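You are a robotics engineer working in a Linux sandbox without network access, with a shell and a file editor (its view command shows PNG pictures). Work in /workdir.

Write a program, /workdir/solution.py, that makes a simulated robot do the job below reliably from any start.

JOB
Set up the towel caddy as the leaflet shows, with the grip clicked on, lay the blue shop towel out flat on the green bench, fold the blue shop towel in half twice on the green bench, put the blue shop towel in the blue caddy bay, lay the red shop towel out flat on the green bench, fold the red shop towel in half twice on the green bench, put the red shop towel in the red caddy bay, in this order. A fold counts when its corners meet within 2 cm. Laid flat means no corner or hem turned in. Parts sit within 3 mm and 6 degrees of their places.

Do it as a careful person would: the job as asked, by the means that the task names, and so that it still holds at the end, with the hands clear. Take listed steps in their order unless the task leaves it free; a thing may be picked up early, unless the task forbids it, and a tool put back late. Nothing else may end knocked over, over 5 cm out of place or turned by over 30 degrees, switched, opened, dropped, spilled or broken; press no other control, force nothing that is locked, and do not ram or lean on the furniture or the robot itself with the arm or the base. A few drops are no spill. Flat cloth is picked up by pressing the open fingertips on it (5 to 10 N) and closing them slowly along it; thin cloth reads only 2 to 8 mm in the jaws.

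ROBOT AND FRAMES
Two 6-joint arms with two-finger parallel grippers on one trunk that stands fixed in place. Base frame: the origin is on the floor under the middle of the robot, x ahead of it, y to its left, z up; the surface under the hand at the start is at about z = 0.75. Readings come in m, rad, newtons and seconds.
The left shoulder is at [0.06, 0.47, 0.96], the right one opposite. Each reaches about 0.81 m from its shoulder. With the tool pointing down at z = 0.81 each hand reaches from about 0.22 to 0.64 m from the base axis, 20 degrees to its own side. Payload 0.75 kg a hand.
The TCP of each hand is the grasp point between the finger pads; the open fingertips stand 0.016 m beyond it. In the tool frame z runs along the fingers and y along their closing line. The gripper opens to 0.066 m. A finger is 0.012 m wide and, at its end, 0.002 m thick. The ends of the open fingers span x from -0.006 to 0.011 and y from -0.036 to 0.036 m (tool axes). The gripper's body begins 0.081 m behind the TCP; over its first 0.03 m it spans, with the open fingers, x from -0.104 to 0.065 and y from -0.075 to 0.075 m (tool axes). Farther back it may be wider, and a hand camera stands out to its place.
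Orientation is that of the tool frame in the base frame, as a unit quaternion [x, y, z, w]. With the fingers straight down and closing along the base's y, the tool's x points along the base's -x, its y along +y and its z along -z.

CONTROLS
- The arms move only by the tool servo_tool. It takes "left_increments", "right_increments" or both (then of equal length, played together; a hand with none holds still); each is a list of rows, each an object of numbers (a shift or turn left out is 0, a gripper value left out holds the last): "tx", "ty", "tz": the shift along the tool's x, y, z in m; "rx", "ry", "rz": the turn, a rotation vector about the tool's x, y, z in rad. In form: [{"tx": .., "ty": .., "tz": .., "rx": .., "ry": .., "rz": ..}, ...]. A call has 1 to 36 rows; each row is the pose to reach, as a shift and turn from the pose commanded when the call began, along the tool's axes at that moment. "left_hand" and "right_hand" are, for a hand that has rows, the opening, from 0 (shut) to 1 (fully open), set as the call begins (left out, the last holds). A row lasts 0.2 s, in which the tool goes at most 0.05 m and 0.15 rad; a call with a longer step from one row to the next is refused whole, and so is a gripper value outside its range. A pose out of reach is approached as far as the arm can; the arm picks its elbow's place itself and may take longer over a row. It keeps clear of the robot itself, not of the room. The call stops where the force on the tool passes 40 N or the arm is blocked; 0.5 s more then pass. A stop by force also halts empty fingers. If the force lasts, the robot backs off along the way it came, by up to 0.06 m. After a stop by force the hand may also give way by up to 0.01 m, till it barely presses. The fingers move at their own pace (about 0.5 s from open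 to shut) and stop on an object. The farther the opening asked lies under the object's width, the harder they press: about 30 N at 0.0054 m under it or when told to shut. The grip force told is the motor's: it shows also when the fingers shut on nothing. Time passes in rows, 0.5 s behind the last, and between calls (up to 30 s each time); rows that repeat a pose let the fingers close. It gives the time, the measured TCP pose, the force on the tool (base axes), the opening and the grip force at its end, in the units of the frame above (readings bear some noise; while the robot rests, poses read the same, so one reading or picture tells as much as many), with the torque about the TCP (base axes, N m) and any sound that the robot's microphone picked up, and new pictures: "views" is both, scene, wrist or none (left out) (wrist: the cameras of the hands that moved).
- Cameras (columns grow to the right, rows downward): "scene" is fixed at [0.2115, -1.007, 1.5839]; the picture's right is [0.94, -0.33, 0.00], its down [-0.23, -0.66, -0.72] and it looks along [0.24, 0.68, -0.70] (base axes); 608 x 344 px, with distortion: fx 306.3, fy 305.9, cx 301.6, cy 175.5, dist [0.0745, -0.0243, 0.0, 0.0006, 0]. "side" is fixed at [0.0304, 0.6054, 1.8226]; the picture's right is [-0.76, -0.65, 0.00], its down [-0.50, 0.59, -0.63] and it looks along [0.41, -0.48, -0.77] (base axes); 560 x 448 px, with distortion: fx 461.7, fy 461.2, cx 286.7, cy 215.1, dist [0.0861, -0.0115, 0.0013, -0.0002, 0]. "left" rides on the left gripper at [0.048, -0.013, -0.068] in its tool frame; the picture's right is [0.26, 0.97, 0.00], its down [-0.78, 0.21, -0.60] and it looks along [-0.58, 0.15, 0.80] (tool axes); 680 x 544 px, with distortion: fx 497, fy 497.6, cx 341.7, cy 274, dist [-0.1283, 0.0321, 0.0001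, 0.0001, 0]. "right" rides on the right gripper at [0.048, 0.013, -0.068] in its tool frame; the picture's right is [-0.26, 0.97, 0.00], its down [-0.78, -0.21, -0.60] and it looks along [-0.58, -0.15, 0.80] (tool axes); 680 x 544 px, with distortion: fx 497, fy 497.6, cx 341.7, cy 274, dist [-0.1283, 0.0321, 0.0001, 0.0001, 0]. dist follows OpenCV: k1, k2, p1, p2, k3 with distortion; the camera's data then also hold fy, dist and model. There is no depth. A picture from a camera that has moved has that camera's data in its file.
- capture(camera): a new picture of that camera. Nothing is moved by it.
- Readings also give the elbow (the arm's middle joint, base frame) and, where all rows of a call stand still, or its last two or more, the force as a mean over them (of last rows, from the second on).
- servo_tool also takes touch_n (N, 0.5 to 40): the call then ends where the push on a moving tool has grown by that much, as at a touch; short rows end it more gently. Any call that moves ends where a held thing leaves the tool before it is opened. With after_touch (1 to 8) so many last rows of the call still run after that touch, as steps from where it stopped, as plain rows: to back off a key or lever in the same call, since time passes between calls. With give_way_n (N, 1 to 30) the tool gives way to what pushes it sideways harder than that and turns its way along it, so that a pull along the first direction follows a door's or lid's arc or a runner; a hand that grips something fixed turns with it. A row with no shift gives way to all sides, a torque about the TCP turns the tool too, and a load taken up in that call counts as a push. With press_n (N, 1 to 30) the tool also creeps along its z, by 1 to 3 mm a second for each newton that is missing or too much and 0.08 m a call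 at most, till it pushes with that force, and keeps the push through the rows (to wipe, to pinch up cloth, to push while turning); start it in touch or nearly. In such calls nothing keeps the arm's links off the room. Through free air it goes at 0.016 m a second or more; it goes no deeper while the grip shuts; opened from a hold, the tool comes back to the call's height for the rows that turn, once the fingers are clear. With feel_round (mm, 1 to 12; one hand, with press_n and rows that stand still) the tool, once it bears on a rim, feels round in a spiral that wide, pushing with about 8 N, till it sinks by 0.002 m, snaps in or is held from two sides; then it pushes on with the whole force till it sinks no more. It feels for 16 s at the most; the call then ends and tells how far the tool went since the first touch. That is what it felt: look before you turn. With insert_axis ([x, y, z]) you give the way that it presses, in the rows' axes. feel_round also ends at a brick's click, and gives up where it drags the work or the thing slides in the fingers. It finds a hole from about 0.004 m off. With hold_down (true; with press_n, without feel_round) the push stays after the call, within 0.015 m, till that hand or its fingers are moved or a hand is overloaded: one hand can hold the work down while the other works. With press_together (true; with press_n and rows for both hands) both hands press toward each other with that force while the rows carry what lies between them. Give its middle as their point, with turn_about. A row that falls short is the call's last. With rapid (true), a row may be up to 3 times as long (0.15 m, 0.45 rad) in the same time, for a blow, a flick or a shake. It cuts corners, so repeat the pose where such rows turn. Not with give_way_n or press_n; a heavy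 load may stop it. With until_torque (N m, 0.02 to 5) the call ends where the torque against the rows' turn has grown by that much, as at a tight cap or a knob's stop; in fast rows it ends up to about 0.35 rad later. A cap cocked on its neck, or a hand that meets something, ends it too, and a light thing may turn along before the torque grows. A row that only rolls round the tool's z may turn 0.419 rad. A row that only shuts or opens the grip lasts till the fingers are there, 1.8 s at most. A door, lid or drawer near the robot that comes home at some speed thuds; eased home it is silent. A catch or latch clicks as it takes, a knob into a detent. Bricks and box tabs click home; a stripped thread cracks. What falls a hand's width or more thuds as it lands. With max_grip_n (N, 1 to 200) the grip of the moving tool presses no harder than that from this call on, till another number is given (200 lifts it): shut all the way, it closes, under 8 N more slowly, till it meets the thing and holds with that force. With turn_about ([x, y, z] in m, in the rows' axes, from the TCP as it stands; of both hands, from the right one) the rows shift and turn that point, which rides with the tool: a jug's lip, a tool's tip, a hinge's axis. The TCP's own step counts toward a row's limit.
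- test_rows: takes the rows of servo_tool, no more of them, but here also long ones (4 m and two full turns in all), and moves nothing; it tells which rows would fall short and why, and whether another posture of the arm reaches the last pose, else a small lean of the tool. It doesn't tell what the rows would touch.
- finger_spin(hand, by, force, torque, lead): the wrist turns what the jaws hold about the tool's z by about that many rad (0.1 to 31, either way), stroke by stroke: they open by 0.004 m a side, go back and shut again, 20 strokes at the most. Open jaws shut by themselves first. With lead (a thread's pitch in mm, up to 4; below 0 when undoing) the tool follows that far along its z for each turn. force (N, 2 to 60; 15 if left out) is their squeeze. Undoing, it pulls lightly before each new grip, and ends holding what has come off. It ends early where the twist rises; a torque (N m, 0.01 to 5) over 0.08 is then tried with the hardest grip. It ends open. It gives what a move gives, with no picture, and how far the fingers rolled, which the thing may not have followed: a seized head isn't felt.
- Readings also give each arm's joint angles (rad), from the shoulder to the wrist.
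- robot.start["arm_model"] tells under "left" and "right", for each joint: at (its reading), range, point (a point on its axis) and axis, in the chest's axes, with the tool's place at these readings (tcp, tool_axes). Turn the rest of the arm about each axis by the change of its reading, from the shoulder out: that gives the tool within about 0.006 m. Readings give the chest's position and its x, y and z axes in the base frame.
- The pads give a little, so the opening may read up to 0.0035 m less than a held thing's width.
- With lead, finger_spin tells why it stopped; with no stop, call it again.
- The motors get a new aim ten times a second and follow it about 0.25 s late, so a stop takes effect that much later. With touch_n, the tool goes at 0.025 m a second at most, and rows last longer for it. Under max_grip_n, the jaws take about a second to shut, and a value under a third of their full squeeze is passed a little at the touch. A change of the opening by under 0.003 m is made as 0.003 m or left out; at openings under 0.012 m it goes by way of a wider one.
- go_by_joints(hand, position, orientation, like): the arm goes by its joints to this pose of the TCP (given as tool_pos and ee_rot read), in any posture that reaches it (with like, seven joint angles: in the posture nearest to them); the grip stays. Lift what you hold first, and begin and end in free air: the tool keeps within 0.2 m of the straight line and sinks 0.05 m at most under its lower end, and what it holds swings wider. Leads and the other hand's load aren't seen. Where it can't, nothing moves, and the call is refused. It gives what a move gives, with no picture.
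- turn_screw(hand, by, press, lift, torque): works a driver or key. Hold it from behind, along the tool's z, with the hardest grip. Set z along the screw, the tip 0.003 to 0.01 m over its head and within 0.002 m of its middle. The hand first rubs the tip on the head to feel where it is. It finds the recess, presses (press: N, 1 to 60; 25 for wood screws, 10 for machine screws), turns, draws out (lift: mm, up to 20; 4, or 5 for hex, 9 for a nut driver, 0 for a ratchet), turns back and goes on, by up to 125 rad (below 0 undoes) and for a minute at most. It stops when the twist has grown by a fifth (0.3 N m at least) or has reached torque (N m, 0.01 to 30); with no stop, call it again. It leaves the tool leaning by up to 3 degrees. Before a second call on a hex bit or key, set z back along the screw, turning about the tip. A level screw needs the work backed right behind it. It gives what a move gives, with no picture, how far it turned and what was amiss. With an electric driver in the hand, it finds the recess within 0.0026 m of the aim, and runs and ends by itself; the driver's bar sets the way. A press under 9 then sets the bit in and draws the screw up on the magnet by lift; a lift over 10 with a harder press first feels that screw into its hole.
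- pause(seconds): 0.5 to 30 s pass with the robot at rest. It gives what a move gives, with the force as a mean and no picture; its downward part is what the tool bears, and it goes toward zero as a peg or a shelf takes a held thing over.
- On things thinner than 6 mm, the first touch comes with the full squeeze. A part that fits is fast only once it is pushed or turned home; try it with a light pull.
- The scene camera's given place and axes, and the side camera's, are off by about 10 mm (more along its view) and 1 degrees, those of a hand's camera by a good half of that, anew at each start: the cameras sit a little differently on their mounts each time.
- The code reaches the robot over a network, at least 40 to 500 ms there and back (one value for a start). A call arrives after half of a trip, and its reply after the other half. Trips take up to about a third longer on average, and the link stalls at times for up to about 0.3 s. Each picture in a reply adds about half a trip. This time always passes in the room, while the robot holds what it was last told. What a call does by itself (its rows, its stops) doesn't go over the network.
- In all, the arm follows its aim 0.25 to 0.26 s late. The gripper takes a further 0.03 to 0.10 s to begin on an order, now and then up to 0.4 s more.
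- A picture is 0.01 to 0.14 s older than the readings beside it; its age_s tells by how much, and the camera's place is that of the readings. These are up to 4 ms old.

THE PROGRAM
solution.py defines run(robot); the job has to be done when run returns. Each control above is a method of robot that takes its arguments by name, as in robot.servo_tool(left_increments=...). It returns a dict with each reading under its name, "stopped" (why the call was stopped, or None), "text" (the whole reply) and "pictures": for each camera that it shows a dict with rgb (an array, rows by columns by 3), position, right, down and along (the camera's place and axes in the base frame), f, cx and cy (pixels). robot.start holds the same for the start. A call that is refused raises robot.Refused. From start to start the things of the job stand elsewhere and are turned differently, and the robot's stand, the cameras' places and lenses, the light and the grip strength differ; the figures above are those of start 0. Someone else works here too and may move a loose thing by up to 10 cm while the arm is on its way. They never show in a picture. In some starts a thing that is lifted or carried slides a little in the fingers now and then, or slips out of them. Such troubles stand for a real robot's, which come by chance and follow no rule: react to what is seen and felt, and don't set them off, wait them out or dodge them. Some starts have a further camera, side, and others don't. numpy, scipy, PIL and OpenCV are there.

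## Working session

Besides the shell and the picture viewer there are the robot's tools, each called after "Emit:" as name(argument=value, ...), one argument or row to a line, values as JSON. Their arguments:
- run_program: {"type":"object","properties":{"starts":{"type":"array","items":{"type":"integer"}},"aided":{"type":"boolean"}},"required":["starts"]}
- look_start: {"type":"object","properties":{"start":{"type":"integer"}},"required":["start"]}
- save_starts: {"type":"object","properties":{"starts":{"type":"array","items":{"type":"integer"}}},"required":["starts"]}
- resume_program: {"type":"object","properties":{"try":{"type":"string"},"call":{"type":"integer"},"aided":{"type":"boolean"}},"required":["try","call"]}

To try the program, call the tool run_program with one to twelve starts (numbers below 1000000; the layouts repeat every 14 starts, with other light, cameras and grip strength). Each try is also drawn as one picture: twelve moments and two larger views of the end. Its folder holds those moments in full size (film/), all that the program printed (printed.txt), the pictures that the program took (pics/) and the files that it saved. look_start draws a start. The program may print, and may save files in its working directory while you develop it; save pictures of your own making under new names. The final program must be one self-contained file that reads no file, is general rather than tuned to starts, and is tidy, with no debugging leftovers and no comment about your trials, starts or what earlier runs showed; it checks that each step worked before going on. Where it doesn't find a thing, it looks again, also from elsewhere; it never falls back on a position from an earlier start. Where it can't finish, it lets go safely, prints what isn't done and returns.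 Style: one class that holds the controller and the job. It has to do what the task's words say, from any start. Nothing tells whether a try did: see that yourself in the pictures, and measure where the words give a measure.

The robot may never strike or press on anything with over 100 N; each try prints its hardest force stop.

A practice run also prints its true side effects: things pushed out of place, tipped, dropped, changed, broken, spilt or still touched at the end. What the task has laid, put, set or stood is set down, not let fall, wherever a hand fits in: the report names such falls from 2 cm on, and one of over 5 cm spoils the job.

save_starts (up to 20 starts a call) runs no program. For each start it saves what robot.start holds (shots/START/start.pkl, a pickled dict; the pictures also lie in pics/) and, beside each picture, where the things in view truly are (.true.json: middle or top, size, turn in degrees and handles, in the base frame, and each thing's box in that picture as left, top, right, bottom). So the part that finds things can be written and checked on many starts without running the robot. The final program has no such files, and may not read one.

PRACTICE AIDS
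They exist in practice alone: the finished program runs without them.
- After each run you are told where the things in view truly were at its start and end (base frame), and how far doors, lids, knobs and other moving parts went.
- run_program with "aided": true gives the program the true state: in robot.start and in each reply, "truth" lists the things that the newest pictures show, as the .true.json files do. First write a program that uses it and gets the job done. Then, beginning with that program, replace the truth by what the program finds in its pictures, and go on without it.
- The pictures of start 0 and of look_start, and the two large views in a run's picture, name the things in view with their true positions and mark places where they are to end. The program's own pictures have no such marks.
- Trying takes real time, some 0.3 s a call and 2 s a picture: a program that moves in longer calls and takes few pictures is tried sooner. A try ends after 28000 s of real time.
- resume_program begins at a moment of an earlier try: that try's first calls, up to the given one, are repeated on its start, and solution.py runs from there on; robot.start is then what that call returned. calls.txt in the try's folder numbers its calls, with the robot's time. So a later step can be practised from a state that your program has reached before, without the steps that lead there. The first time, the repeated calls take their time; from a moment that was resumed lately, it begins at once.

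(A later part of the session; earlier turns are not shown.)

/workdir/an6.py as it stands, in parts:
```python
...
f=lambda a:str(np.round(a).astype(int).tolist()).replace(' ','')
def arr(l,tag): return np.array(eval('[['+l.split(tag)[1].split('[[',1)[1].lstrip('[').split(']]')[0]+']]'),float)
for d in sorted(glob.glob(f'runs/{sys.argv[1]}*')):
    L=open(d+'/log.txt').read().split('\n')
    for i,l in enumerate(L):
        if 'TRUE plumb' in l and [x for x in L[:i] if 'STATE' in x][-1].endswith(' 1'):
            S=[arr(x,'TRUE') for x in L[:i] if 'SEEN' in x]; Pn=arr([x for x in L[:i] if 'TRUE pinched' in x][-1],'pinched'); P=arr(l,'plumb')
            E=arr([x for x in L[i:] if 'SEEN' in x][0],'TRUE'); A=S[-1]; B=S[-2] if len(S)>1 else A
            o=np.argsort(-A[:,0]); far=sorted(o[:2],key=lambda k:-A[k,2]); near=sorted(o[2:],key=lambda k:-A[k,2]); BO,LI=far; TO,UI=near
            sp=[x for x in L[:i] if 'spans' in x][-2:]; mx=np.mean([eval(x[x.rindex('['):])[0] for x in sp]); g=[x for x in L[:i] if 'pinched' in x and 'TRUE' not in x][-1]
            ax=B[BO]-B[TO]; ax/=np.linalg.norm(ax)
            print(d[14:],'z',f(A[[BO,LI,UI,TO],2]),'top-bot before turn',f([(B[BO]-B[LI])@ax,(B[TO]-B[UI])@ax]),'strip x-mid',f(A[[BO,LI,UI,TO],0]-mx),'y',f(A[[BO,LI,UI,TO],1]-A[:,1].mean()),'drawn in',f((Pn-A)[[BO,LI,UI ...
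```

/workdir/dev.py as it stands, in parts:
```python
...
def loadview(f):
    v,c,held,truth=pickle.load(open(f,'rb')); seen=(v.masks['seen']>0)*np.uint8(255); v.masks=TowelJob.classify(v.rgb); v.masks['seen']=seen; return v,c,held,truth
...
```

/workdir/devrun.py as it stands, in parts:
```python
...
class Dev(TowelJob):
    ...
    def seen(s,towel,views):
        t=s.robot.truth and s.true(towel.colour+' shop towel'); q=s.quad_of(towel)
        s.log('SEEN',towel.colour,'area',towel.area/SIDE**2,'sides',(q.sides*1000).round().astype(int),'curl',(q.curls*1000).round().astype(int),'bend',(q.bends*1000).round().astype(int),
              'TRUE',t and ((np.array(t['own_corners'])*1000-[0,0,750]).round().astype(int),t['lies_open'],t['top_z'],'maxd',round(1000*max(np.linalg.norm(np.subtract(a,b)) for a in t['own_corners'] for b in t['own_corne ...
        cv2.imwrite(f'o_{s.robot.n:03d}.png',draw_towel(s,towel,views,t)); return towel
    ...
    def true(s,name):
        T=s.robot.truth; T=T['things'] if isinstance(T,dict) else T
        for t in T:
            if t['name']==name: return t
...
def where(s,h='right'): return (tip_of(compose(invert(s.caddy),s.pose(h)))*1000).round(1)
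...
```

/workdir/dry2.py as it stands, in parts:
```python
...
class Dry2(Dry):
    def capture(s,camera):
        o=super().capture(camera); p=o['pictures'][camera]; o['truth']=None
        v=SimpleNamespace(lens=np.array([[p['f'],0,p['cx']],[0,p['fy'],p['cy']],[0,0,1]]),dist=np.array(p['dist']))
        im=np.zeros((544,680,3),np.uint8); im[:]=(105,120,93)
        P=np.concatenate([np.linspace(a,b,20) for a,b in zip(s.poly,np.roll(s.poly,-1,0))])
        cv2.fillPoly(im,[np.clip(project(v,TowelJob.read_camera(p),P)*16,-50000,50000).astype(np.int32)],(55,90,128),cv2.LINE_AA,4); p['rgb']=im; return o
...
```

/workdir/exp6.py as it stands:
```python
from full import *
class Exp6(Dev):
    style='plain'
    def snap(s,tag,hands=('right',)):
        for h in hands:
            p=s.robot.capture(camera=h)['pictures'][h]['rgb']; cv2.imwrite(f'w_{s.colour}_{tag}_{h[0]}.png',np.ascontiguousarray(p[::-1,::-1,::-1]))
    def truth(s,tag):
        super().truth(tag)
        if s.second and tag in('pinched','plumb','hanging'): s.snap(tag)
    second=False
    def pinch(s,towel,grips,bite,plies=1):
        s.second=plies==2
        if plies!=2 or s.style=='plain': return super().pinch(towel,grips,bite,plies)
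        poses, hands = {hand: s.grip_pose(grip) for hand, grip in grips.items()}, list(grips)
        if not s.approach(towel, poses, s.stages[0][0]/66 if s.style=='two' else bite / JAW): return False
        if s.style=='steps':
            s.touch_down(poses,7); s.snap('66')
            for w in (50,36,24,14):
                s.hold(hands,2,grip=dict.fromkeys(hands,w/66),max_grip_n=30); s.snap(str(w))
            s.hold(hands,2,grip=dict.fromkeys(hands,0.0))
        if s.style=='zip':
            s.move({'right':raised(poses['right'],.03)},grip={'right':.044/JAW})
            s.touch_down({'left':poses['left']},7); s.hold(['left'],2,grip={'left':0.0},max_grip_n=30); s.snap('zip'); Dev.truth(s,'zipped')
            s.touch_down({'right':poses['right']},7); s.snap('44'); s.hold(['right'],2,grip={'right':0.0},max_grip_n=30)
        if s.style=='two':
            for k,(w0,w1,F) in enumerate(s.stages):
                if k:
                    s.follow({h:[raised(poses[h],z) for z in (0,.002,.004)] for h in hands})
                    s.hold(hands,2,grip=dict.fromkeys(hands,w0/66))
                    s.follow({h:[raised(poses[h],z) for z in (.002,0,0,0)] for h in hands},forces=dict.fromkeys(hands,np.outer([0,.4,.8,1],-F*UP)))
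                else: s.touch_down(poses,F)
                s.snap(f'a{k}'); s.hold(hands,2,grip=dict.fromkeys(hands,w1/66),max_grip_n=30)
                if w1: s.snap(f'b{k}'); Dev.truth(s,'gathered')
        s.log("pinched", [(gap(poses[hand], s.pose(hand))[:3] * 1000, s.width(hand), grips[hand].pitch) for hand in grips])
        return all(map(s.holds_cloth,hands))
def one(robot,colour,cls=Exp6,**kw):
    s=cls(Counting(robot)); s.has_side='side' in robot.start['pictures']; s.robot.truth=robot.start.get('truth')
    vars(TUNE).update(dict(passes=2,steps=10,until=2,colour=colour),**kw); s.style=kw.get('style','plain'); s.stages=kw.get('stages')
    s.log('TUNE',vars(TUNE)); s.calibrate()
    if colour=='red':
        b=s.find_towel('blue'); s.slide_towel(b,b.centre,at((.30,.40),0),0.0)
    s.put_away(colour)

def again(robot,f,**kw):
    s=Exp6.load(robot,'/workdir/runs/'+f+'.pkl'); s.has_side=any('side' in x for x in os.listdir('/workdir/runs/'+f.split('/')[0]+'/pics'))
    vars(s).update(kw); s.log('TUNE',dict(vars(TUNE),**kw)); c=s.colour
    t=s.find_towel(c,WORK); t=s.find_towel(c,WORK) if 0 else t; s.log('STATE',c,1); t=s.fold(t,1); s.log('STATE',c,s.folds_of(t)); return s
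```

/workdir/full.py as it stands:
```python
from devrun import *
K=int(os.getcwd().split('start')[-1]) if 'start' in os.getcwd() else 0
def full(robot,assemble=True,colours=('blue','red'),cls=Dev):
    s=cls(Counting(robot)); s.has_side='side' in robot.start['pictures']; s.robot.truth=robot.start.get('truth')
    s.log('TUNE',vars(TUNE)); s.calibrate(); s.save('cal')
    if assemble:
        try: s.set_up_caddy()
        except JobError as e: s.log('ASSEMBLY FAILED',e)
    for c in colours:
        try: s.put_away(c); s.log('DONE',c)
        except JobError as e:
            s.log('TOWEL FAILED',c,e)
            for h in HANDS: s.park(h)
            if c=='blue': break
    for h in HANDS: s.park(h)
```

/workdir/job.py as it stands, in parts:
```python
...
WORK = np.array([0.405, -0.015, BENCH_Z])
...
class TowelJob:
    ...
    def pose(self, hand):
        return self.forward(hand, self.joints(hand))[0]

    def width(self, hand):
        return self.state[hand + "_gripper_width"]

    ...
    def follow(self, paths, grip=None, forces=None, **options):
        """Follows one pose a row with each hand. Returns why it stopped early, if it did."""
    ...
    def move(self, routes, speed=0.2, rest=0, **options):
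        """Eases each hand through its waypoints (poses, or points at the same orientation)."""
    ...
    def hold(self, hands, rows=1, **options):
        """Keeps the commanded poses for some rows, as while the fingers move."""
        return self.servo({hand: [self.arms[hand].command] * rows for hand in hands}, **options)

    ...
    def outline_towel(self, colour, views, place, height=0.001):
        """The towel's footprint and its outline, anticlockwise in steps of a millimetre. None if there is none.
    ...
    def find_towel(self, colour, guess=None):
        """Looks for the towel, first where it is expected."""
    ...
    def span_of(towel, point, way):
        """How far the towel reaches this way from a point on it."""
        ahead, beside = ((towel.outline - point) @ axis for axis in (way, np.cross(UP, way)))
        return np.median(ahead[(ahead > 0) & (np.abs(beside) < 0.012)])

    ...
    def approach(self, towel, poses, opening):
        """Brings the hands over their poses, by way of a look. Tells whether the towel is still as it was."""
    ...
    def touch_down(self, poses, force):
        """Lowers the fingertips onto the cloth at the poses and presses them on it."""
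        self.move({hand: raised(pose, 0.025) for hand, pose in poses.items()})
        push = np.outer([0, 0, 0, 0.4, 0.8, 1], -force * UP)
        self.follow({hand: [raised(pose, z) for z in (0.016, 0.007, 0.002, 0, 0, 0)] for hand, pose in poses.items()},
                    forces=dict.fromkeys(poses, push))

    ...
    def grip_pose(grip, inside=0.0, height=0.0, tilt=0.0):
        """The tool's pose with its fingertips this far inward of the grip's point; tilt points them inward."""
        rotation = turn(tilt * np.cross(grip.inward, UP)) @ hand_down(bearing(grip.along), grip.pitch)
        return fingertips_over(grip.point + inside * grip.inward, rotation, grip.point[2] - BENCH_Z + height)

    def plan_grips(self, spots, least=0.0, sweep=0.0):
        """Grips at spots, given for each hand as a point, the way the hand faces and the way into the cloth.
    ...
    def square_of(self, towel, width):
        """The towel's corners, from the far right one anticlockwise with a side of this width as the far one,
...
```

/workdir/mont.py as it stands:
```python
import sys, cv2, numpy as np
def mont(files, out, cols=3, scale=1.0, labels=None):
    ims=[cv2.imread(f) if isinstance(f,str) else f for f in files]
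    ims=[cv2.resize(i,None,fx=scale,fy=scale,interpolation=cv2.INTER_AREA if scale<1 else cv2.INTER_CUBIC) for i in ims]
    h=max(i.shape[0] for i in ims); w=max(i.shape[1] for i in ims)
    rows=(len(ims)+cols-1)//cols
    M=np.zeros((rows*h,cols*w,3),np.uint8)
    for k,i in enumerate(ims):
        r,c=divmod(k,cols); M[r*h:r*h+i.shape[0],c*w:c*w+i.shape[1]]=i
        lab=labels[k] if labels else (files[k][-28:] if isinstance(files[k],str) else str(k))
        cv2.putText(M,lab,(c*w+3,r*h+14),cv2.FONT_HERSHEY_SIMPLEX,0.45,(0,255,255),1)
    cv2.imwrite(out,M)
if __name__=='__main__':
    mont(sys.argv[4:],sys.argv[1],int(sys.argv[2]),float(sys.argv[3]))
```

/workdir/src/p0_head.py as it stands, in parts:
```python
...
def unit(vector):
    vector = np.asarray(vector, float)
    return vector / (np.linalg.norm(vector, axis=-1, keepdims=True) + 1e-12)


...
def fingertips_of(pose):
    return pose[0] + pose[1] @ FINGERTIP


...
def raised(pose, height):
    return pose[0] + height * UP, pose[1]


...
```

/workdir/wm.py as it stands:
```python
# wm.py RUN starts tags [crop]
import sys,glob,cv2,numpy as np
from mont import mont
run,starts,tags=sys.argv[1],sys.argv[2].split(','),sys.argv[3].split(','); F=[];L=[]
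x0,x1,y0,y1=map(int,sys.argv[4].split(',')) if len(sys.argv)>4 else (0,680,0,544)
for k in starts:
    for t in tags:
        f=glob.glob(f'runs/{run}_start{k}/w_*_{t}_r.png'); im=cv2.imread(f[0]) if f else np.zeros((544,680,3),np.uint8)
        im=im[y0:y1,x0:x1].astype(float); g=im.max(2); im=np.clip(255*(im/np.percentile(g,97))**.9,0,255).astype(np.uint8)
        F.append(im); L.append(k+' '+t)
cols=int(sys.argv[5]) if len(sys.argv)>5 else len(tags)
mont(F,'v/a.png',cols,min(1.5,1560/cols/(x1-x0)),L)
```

Emit:
resume_program(
  try="063_start110",
  call=232,
  aided=true,
)

```text
start 110: the program ran to its end; ended at 477 s after 48 calls; force stops 0; side effects: none; picture: runs/064_start110/film.png
truly, at the start (base frame, m): towel caddy middle [0.406, -0.404, 0.772], turned -95.0 degrees; caddy divider middle [0.595, -0.419, 0.792], turned -95.0 degrees; blue name clip middle [0.268, -0.393, 0.776], turned -95.0 degrees; red name clip middle [0.364, -0.401, 0.776], turned -95.0 degrees; divider grip middle [0.456, -0.408, 0.769], turned -95.0 degrees; blue shop towel middle [0.297, 0.231, 0.768], its own corners [[0.32, 0.31, 0.751], [0.263, 0.245, 0.751], [0.245, 0.111, 0.751], [0.38, 0.222, 0.751]], 24% lying open; green bench top [0.52, -0.05, 0.75], turned -90.0 degrees; blue caddy bay top [0.306, -0.396, 0.756], turned -95.0 degrees; red shop towel middle [0.499, 0.257, 0.767], its own corners [[0.396, 0.22, 0.752], [0.456, 0.223, 0.751], [0.594, 0.3, 0.751], [0.478, 0.359, 0.751]], 28% lying open; red caddy bay top [0.499, -0.412, 0.756], turned -95.0 degrees
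truly, at the end (base frame, m): towel caddy middle [0.406, -0.404, 0.772], turned -95.0 degrees; caddy divider middle [0.595, -0.419, 0.792], turned -95.0 degrees; blue name clip middle [0.268, -0.393, 0.776], turned -95.0 degrees; red name clip middle [0.364, -0.401, 0.776], turned -95.0 degrees; divider grip middle [0.456, -0.408, 0.769], turned -95.0 degrees; blue shop towel middle [0.472, -0.021, 0.755], its own corners [[0.404, -0.082, 0.752], [0.389, -0.071, 0.751], [0.39, -0.07, 0.759], [0.416, -0.087, 0.752]], 26% lying open; green bench top [0.52, -0.05, 0.75], turned -90.0 degrees; blue caddy bay top [0.306, -0.396, 0.756], turned -95.0 degrees; red shop towel middle [0.499, 0.257, 0.767], its own corners [[0.396, 0.22, 0.752], [0.456, 0.223, 0.751], [0.594, 0.3, 0.751], [0.478, 0.359, 0.751]], 28% lying open; red caddy bay top [0.499, -0.412, 0.756], turned -95.0 degrees; mug middle [0.39, -0.77, 0.972], turned -120.0 degrees; mug middle [0.57, -0.75, 0.972], turned -160.0 degrees
```

```bash
cd /workdir; python3 an6.py 064 | cut -c1-200; grep "gathered\|pinched\|Error" runs/064*/log.txt | cut -c1-200; python3 wm.py 064 110 a0,b0,a1,pinched,plumb,hanging 40,640,140,544 3
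```

```text
110 z [3,1,1,8] top-bot before turn [1,1] strip x-mid [142,141,-135,-134] y [12,8,-10,-10] drawn in [-26,-23,22,23] plumb z [35,27,14,20] end [12,27,26] [5,16,17]
[251 432s] TRUE gathered [[530, -76, 1], [283, -94, 1], [286, -94, 7], [532, -72, 2]] 0.46 0.768 maxd 250
[258 442s] pinched [[[0.544, 0.221, 1.6], 0.0078, 0.4], [[0.709, 2.7, 3.0], 0.0059, 0.7]]
[259 442s] TRUE pinched [[520, -81, 1], [289, -89, 1], [291, -89, 7], [518, -79, 3]] 0.42 0.773 maxd 231
```

View /workdir/v/a.png

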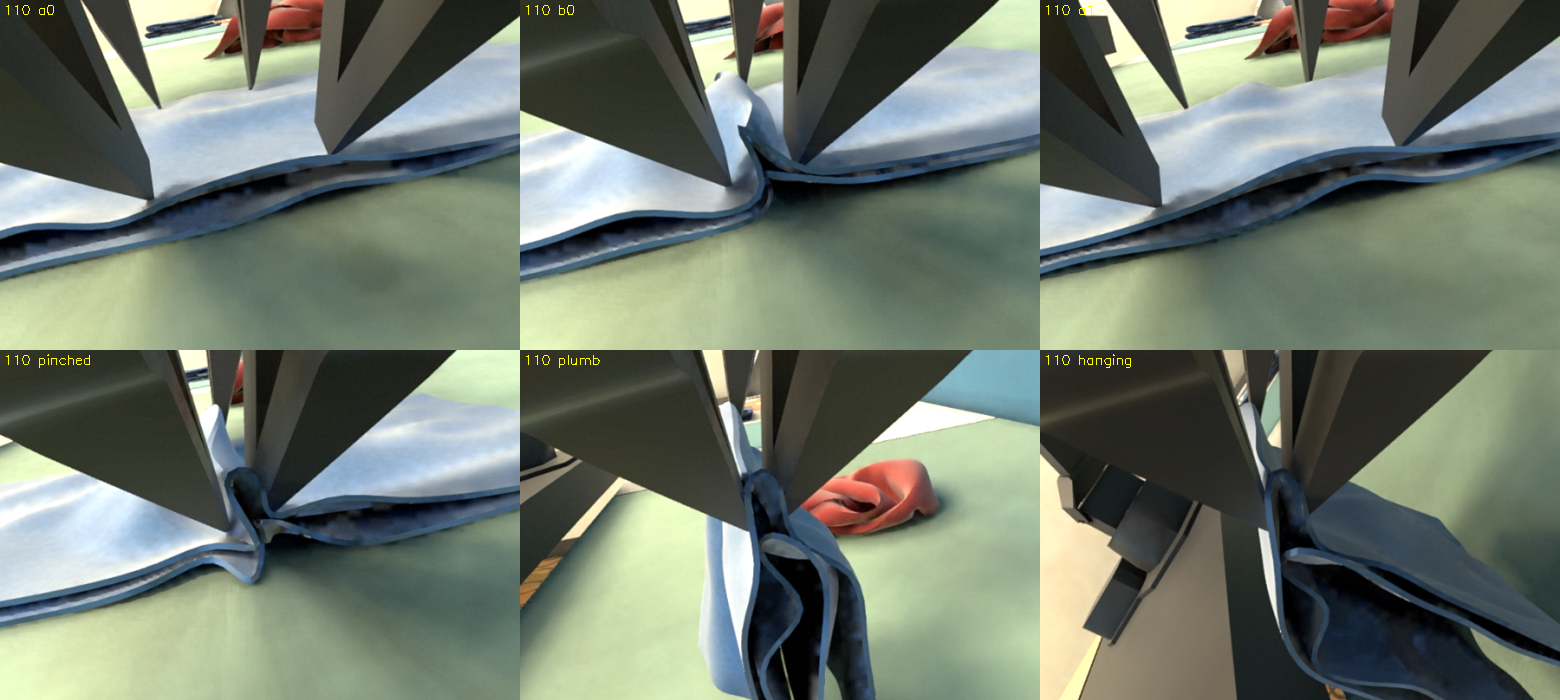

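```bash
cd /workdir; python3 wm.py 063 101,106,107,112 zip,44,pinched,plumb 40,640,140,544 4; cp v/a.png v/b.png; python3 wm.py 063 102,103,108,109,111 pinched,plumb 120,560,200,544 4; grep -h "zipped" runs/063*/log.txt | cut -c1-120
```

```text
[316 490s] TRUE zipped [[534, -50, 1], [265, -62, 1], [267, -59, 12], [529, -48, 16]] 0.45 0.778 maxd 269
[245 379s] TRUE zipped [[545, -52, 1], [276, -60, 1], [275, -59, 7], [543, -48, 4]] 0.44 0.778 maxd 270
[297 446s] TRUE zipped [[534, -56, 1], [267, -62, 1], [267, -60, 10], [532, -57, 5]] 0.44 0.777 maxd 267
[240 369s] TRUE zipped [[540, -50, 1], [271, -58, 1], [270, -58, 5], [538, -47, 3]] 0.44 0.778 maxd 270
```

View /workdir/v/b.png

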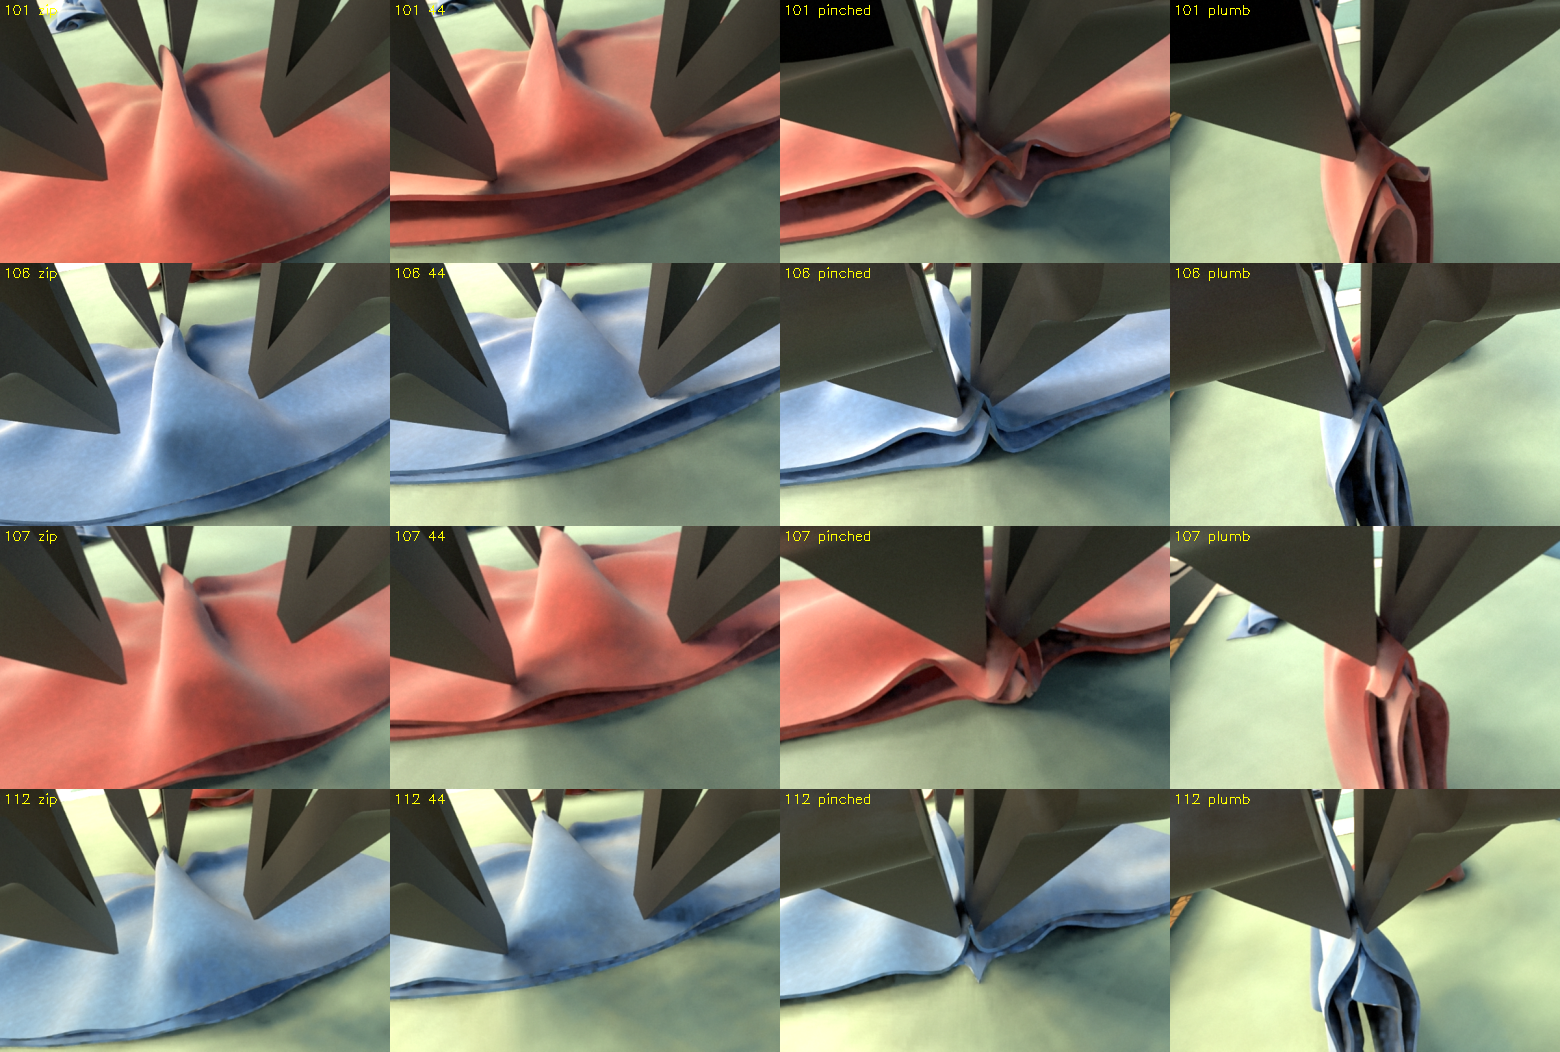

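View /workdir/v/a.png

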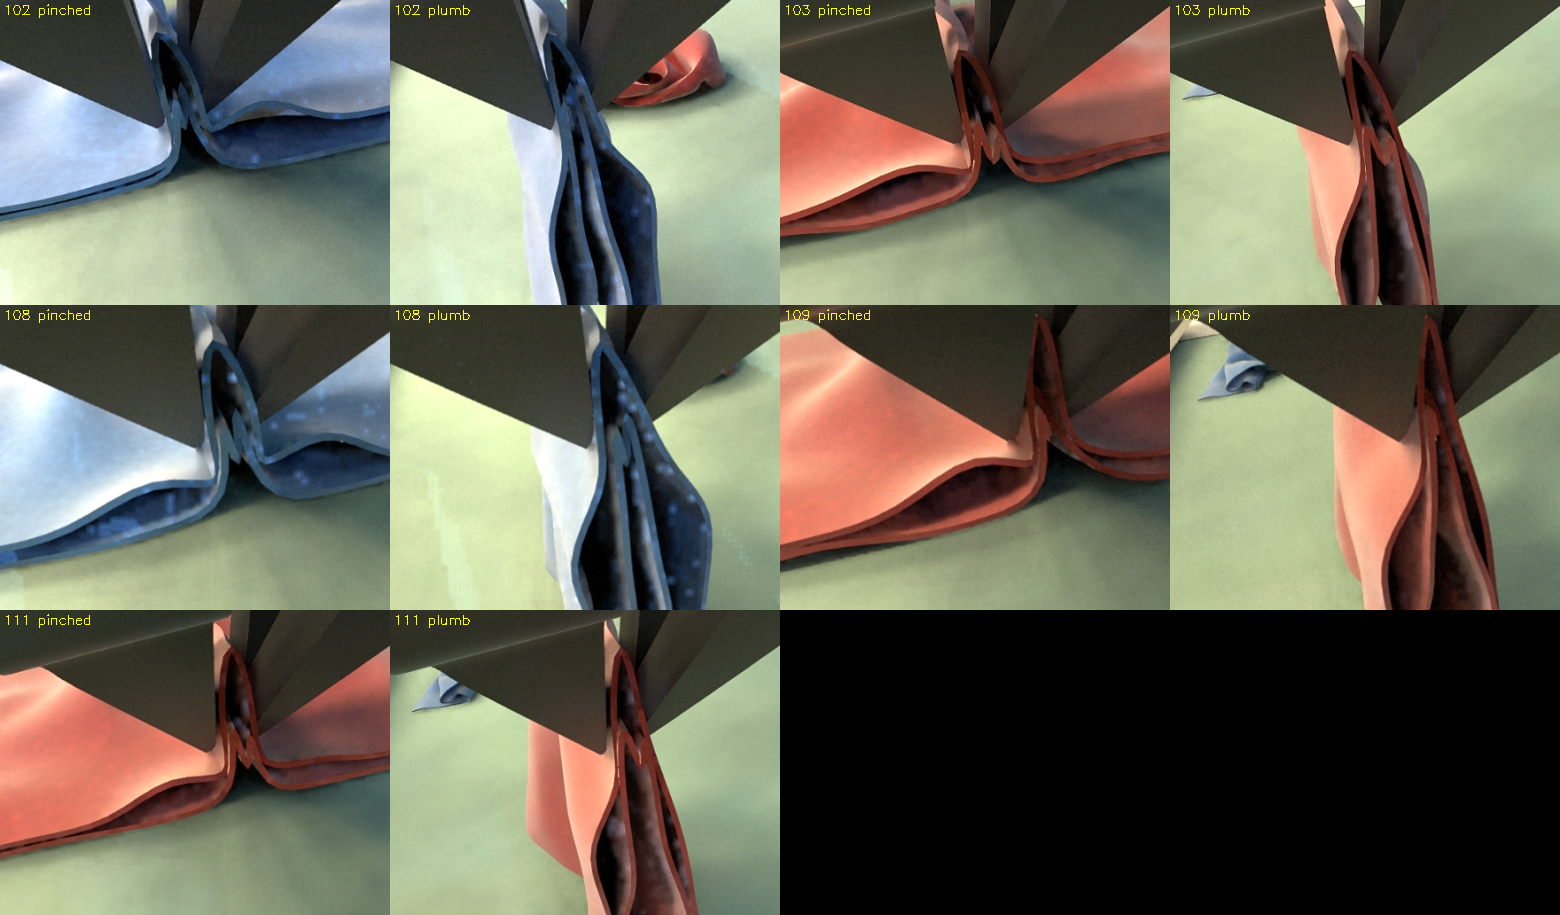

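```bash
cd /workdir; python3 - <<'E'
s=open('exp6.py').read()
s=s.replace("""                s.snap(f'a{k}'); s.hold(hands,2,grip=dict.fromkeys(hands,w1/66),max_grip_n=30)
                if w1: s.snap(f'b{k}'); Dev.truth(s,'gathered')""","""                s.snap(f'a{k}'); s.hold(hands,2,grip=dict.fromkeys(hands,w1/66),max_grip_n=s.squeeze)
                if k<len(s.stages)-1: s.snap(f'b{k}'); Dev.truth(s,'gathered')""")
s=s.replace("    style='plain'\n","    style='plain'; squeeze=30\n")
s=s.replace("t=s.find_towel(c,WORK); t=s.find_towel(c,WORK) if 0 else t;","t=s.outline_towel(c,[loadview(x)[0] for x in sorted(glob.glob('/workdir/runs/'+f.split('/')[0]+'/views/*.pkl')) if int(x[-7:-4])<=s.robot.n][-3:],WORK); s.robot.truth=robot.start.get('truth'); s.seen(t,[]) if 0 else s.log('SEEN','TRUE',(np.array(s.true(c+' shop towel')['own_corners'])*1000-[0,0,750]).round().astype(int));")
s=s.replace("from full import *","from full import *\nimport glob\nfrom dev import loadview\nRUN=int(os.path.basename(os.getcwd())[:3]) if os.path.basename(os.getcwd())[:3].isdigit() else 0")
open('exp6.py','w').write(s)
s=open('an6.py').read().replace("f(E[[LI,UI,TO],1]-E[BO,1]))","f(E[[LI,UI,TO],1]-E[BO,1]),f(E[[BO,LI,UI,TO],2]),'MAX',round(max(np.linalg.norm(a-b) for a in E for b in E)),'w',f([x[1]*1e4 for x in eval(g.split('pinched')[1])]))").replace("'top-bot before turn',f([(B[BO]-B[LI])@ax,(B[TO]-B[UI])@ax]),","").replace("'y',f(A[[BO,LI,UI,TO],1]-A[:,1].mean()),","")
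open('an6.py','w').write(s)
E
grep -n "def loadview" -A8 dev.py; python3 an6.py 062 | sed 's/.*plumb/plumb/' ; cat > solution.py <<'E'
import sys; sys.path.insert(0,'/workdir')
from exp6 import *
V=[dict(stages=[(40,0,7),(66,0,7)]),dict(stages=[(66,0,3)]),dict(stages=[(66,0,13)]),dict(stages=[(66,0,7)],squeeze=200)]
@guarded
def run(robot):
    again(robot,'063_start110/blue_232',style='two',**V[RUN-65])
E
```

```text
46:def loadview(f):
47-    v,c,held,truth=pickle.load(open(f,'rb')); seen=(v.masks['seen']>0)*np.uint8(255); v.masks=TowelJob.classify(v.rgb); v.masks['seen']=seen; return v,c,held,truth
48-def drawpart(v,part,pose,im,col=(0,255,0)):
49-    cam=compose(invert(pose),v.camera); return drawsegs(v,pose,[(l.points[0],l.points[-1]) for l in TowelJob.part_edges(part,cam[0])],im,1,col)
plumb z [38,29,31,34] end [14,21,21] [3,12,10] [2,1,1,10] MAX 25 w [33,44]
plumb z [45,34,33,38] end [15,8,12] [2,5,6] [1,1,4,14] MAX 19 w [33,41]
plumb z [32,30,21,32] end [4,20,6] [0,20,2] [4,6,1,10] MAX 28 w [34,45]
plumb z [30,27,30,57] end [2,3,-10] [-1,2,-6] [1,2,4,14] MAX 18 w [48,45]
plumb z [34,32,33,34] end [5,4,6] [-1,4,5] [1,3,4,7] MAX 10 w [34,46]
plumb z [34,32,28,29] end [4,23,28] [2,4,6] [1,2,1,1] MAX 29 w [36,39]
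plumb z [32,15,32,33] end [24,10,11] [17,5,3] [2,1,1,15] MAX 29 w [34,39]
plumb z [34,32,29,31] end [7,8,14] [3,4,1] [1,2,3,9] MAX 16 w [38,37]
plumb z [32,5,31,37] end [28,4,2] [22,6,1] [1,1,1,16] MAX 37 w [37,35]
plumb z [43,32,31,33] end [11,5,12] [3,2,4] [1,3,4,11] MAX 16 w [36,45]
plumb z [36,15,35,35] end [16,-1,2] [12,-1,0] [1,1,3,8] MAX 21 w [60,39]
plumb z [34,28,34,45] end [8,8,-7] [2,0,-7] [2,3,5,8] MAX 18 w [34,46]
plumb z [31,30,30,30] end [-1,14,15] [-2,2,1] [1,2,1,9] MAX 18 w [35,45]
plumb z [29,13,32,32] end [25,9,10] [17,5,4] [2,1,2,11] MAX 30 w [35,45]
plumb z [38,30,36,35] end [17,20,25] [3,7,10] [3,1,1,6] MAX 27 w [34,39]
plumb z [35,32,30,35] end [4,9,10] [0,10,9] [1,2,3,7] MAX 15 w [34,39]
plumb z [43,36,33,33] end [13,16,24] [1,8,13] [2,2,2,8] MAX 28 w [34,42]
plumb z [47,37,32,34] end [15,14,21] [3,6,9] [2,1,3,14] MAX 26 w [39,45]
plumb z [35,34,32,35] end [4,4,8] [-1,2,5] [1,2,4,11] MAX 14 w [45,47]
```

Emit:
resume_program(
  try="063_start110",
  call=232,
  aided=true,
)

```text
start 110: the program ran to its end; ended at 469 s after 38 calls; force stops 0; side effects: none; picture: runs/065_start110/film.png
truly, at the start (base frame, m): towel caddy middle [0.406, -0.404, 0.772], turned -95.0 degrees; caddy divider middle [0.595, -0.419, 0.792], turned -95.0 degrees; blue name clip middle [0.268, -0.393, 0.776], turned -95.0 degrees; red name clip middle [0.364, -0.401, 0.776], turned -95.0 degrees; divider grip middle [0.456, -0.408, 0.769], turned -95.0 degrees; blue shop towel middle [0.297, 0.231, 0.768], its own corners [[0.32, 0.31, 0.751], [0.263, 0.245, 0.751], [0.245, 0.111, 0.751], [0.38, 0.222, 0.751]], 24% lying open; green bench top [0.52, -0.05, 0.75], turned -90.0 degrees; blue caddy bay top [0.306, -0.396, 0.756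], turned -95.0 degrees; red shop towel middle [0.499, 0.257, 0.767], its own corners [[0.396, 0.22, 0.752], [0.456, 0.223, 0.751], [0.594, 0.3, 0.751], [0.478, 0.359, 0.751]], 28% lying open; red caddy bay top [0.499, -0.412, 0.756], turned -95.0 degrees
truly, at the end (base frame, m): towel caddy middle [0.406, -0.404, 0.772], turned -95.0 degrees; caddy divider middle [0.595, -0.419, 0.792], turned -95.0 degrees; blue name clip middle [0.268, -0.393, 0.776], turned -95.0 degrees; red name clip middle [0.364, -0.401, 0.776], turned -95.0 degrees; divider grip middle [0.456, -0.408, 0.769], turned -95.0 degrees; blue shop towel middle [0.478, -0.016, 0.755], its own corners [[0.4, -0.069, 0.753], [0.408, -0.079, 0.751], [0.421, -0.083, 0.763], [0.407, -0.069, 0.751]], 27% lying open; green bench top [0.52, -0.05, 0.75], turned -90.0 degrees; blue caddy bay top [0.306, -0.396, 0.756], turned -95.0 degrees; red shop towel middle [0.499, 0.257, 0.767], its own corners [[0.396, 0.22, 0.752], [0.456, 0.223, 0.751], [0.594, 0.3, 0.751], [0.478, 0.359, 0.751]], 28% lying open; red caddy bay top [0.499, -0.412, 0.756], turned -95.0 degrees; mug middle [0.39, -0.77, 0.972], turned -120.0 degrees; mug middle [0.57, -0.75, 0.972], turned -160.0 degrees
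```

```bash
cd /workdir; python3 an6.py 065 | cut -c1-200; tail -3 runs/065*/log.txt | cut -c1-200
```

```text
110 z [3,1,1,8] strip x-mid [142,141,-135,-134] drawn in [-15,-14,39,43] plumb z [15,13,28,45] end [7,-1,-14] [0,-10,-14] [1,3,1,13] MAX 27 w [47,37]
[259 449s] widths [0.0043, 0.0036]
[270 469s] SEEN blue area 0.263 sides [149, 148, 138, 134] curl [2, 10, 5, 8] bend [1, 3, 2, 6] TRUE [[[400, -69, 3], [408, -79, 1], [421, -83, 13], [407, -69, 1]], 0.27, 0.773, 'maxd', 27]
[270 469s] STATE blue 2
```

```bash
cd /workdir; grep "gathered\|pinched\|MISS" runs/065*/log.txt | cut -c1-200; python3 wm.py 065 110 a0,b0,a1,pinched 40,640,140,544 4
```

```text
[243 422s] TRUE gathered [[530, -76, 1], [285, -94, 1], [288, -94, 7], [531, -72, 2]] 0.45 0.769 maxd 247
[248 435s] pinched [[[1.1, -0.185, 1.7], 0.0047, 0.45], [[2.4, 3.2, 3.0], 0.0037, 0.65]]
[249 435s] TRUE pinched [[529, -67, 1], [306, -89, 1], [311, -90, 7], [529, -63, 2]] 0.4 0.781 maxd 225
[259 449s] MISS None {'left': [-1.0, -2.0, 1.0], 'right': [0.0, 2.0, 6.0]}
```

View /workdir/v/a.png

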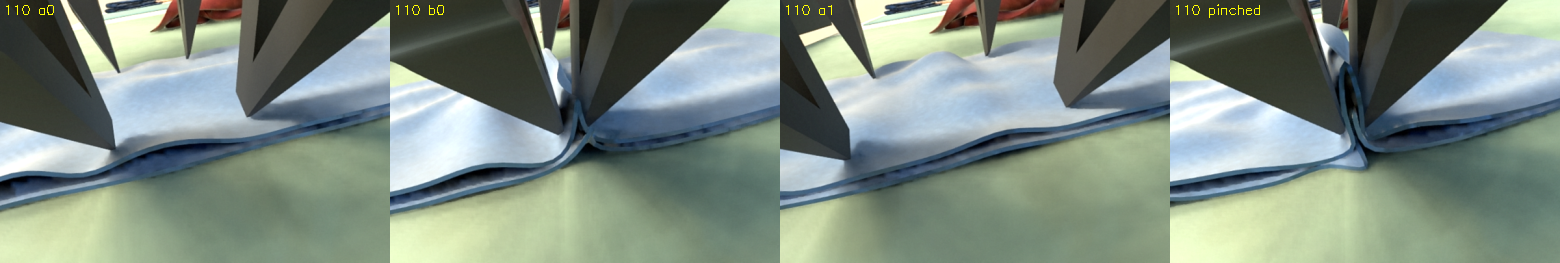

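```bash
cd /workdir; cat > exp7.py <<'E'
from exp6 import *
RECIPES=dict(base=[(66,0,7,30)],soft=[(66,0,3,30)],two=[(40,0,7,30),(58,0,7,30)],narrow=[(42,0,9,30)],fast=[(66,0,7,200)],part=[(40,20,7,30),(60,0,7,30)])
class Exp7(Exp6):
    plan=()
    def corners(s):
        s.robot.capture(camera='side' if s.has_side else 'scene'); return np.array(s.true(s.colour+' shop towel')['own_corners'])*1000-[0,0,750]
    def gather(s,towel,grips,name,tag):
        poses, hands = {hand: s.grip_pose(grip) for hand, grip in grips.items()}, list(grips); R=RECIPES[name]
        s.approach(towel,poses,R[0][0]/66)
        for k,(w0,w1,F,sq) in enumerate(R):
            if k:
                s.follow({h:[poses[h]]*2 for h in hands},grip=dict.fromkeys(hands,max(14,R[k-1][1]+3)/66))
                s.follow({h:[raised(poses[h],z) for z in (.008,.016,.02)] for h in hands})
                s.hold(hands,1,grip=dict.fromkeys(hands,w0/66))
            s.touch_down(poses,F)
            if k: s.snap(tag+'a')
            s.hold(hands,2,grip=dict.fromkeys(hands,w1/66),max_grip_n=sq)
        s.log("pinched", [(gap(poses[hand], s.pose(hand))[:3] * 1000, s.width(hand), grips[hand].pitch) for hand in grips])
        return poses
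    def pinch(s,towel,grips,bite,plies=1):
        s.second=plies==2
        if plies!=2: return Dev.pinch(s,towel,grips,bite,plies)
        s.log('RECIPE',s.plan[-1]); s.gather(towel,grips,s.plan[-1],'m'); return all(map(s.holds_cloth,HANDS))
    def trial(s,towel,node,name,tag):
        (far_right, far_left, near_left, near_right), angle = s.square_of(towel, SIDE/2); spots=[]
        for side, far, near in ((-1, far_left, near_left), (1, far_right, near_right)):
            ahead = unit(far - near); inward = side * np.cross(UP, ahead); spot = (far + near) / 2 + 0.03 * inward
            before, behind, beside = (s.span_of(towel, spot, axis) for axis in (ahead, -ahead, -inward))
            spots.append(spot + ((before - behind) / 2+node*SIDE/20) * ahead + (.02 - beside) * inward)
        left, right = spots; along = unit(right - left); ahead = np.cross(UP, along)
        g=s.plan_grips({"left": (left, along, ahead), "right": (right, -along, ahead)}, .35)
        if not g: s.log('no grips'); return towel
        A=s.corners(); P=s.gather(towel,g,name,tag); W=[round(s.width(h)*1e4) for h in HANDS]
        s.move({h:raised(p,.04) for h,p in P.items()},.1,rest=1); B=s.corners(); s.snap(tag+'b')
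        o=np.argsort(-A[:,0]); BO,LI=sorted(o[:2],key=lambda k:-A[k,2]); TO,UI=sorted(o[2:],key=lambda k:-A[k,2]); o=[BO,LI,UI,TO]
        tip=fingertips_of(s.pose('right'))*1000-[0,0,750]; f=lambda a:str(np.round(a).astype(int).tolist()).replace(' ','')
        short=np.array([1,1,0,0] if node>0 else [0,0,1,1])
        used=np.abs(A[o,0]-right[0]*1000)-np.where(short,np.linalg.norm((B[o]-tip)[:,[0,2]],axis=1),np.abs(B[o,0]-tip[0])+22)
        s.log('TRIAL',name,node,'used',f(used),'w',f(W),'pitch',[round(x.pitch,2) for x in g.values()])
        s.touch_down(P,5); s.hold(HANDS,2,grip=dict.fromkeys(HANDS,1.0)); s.move({h:s.pose(h)[0]+.08*UP for h in HANDS},.15)
        return s.find_towel(s.colour,WORK)
    tried=False
    def fold(s,towel,folds):
        if folds==1 and not s.tried and abs(s.square_of(towel,SIDE/2)[1])<.3:
            s.tried=True
            for node,name,tag in zip((5,-5),s.plan,'fn'): towel=s.trial(towel,node,name,tag)
            s.log('STATE',s.colour,1)
        return super().fold(towel,folds)
E
cat > solution.py <<'E'
import sys; sys.path.insert(0,'/workdir')
from exp7 import *
@guarded
def run(robot):
    i=K%12; N=['two','soft','narrow','fast','part']
    Exp7.plan=[N[(i+j*2)%5] for j in range(3)]
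    one(robot,'blue',cls=Exp7,plan=Exp7.plan)
E
```

```text
(no output)
```

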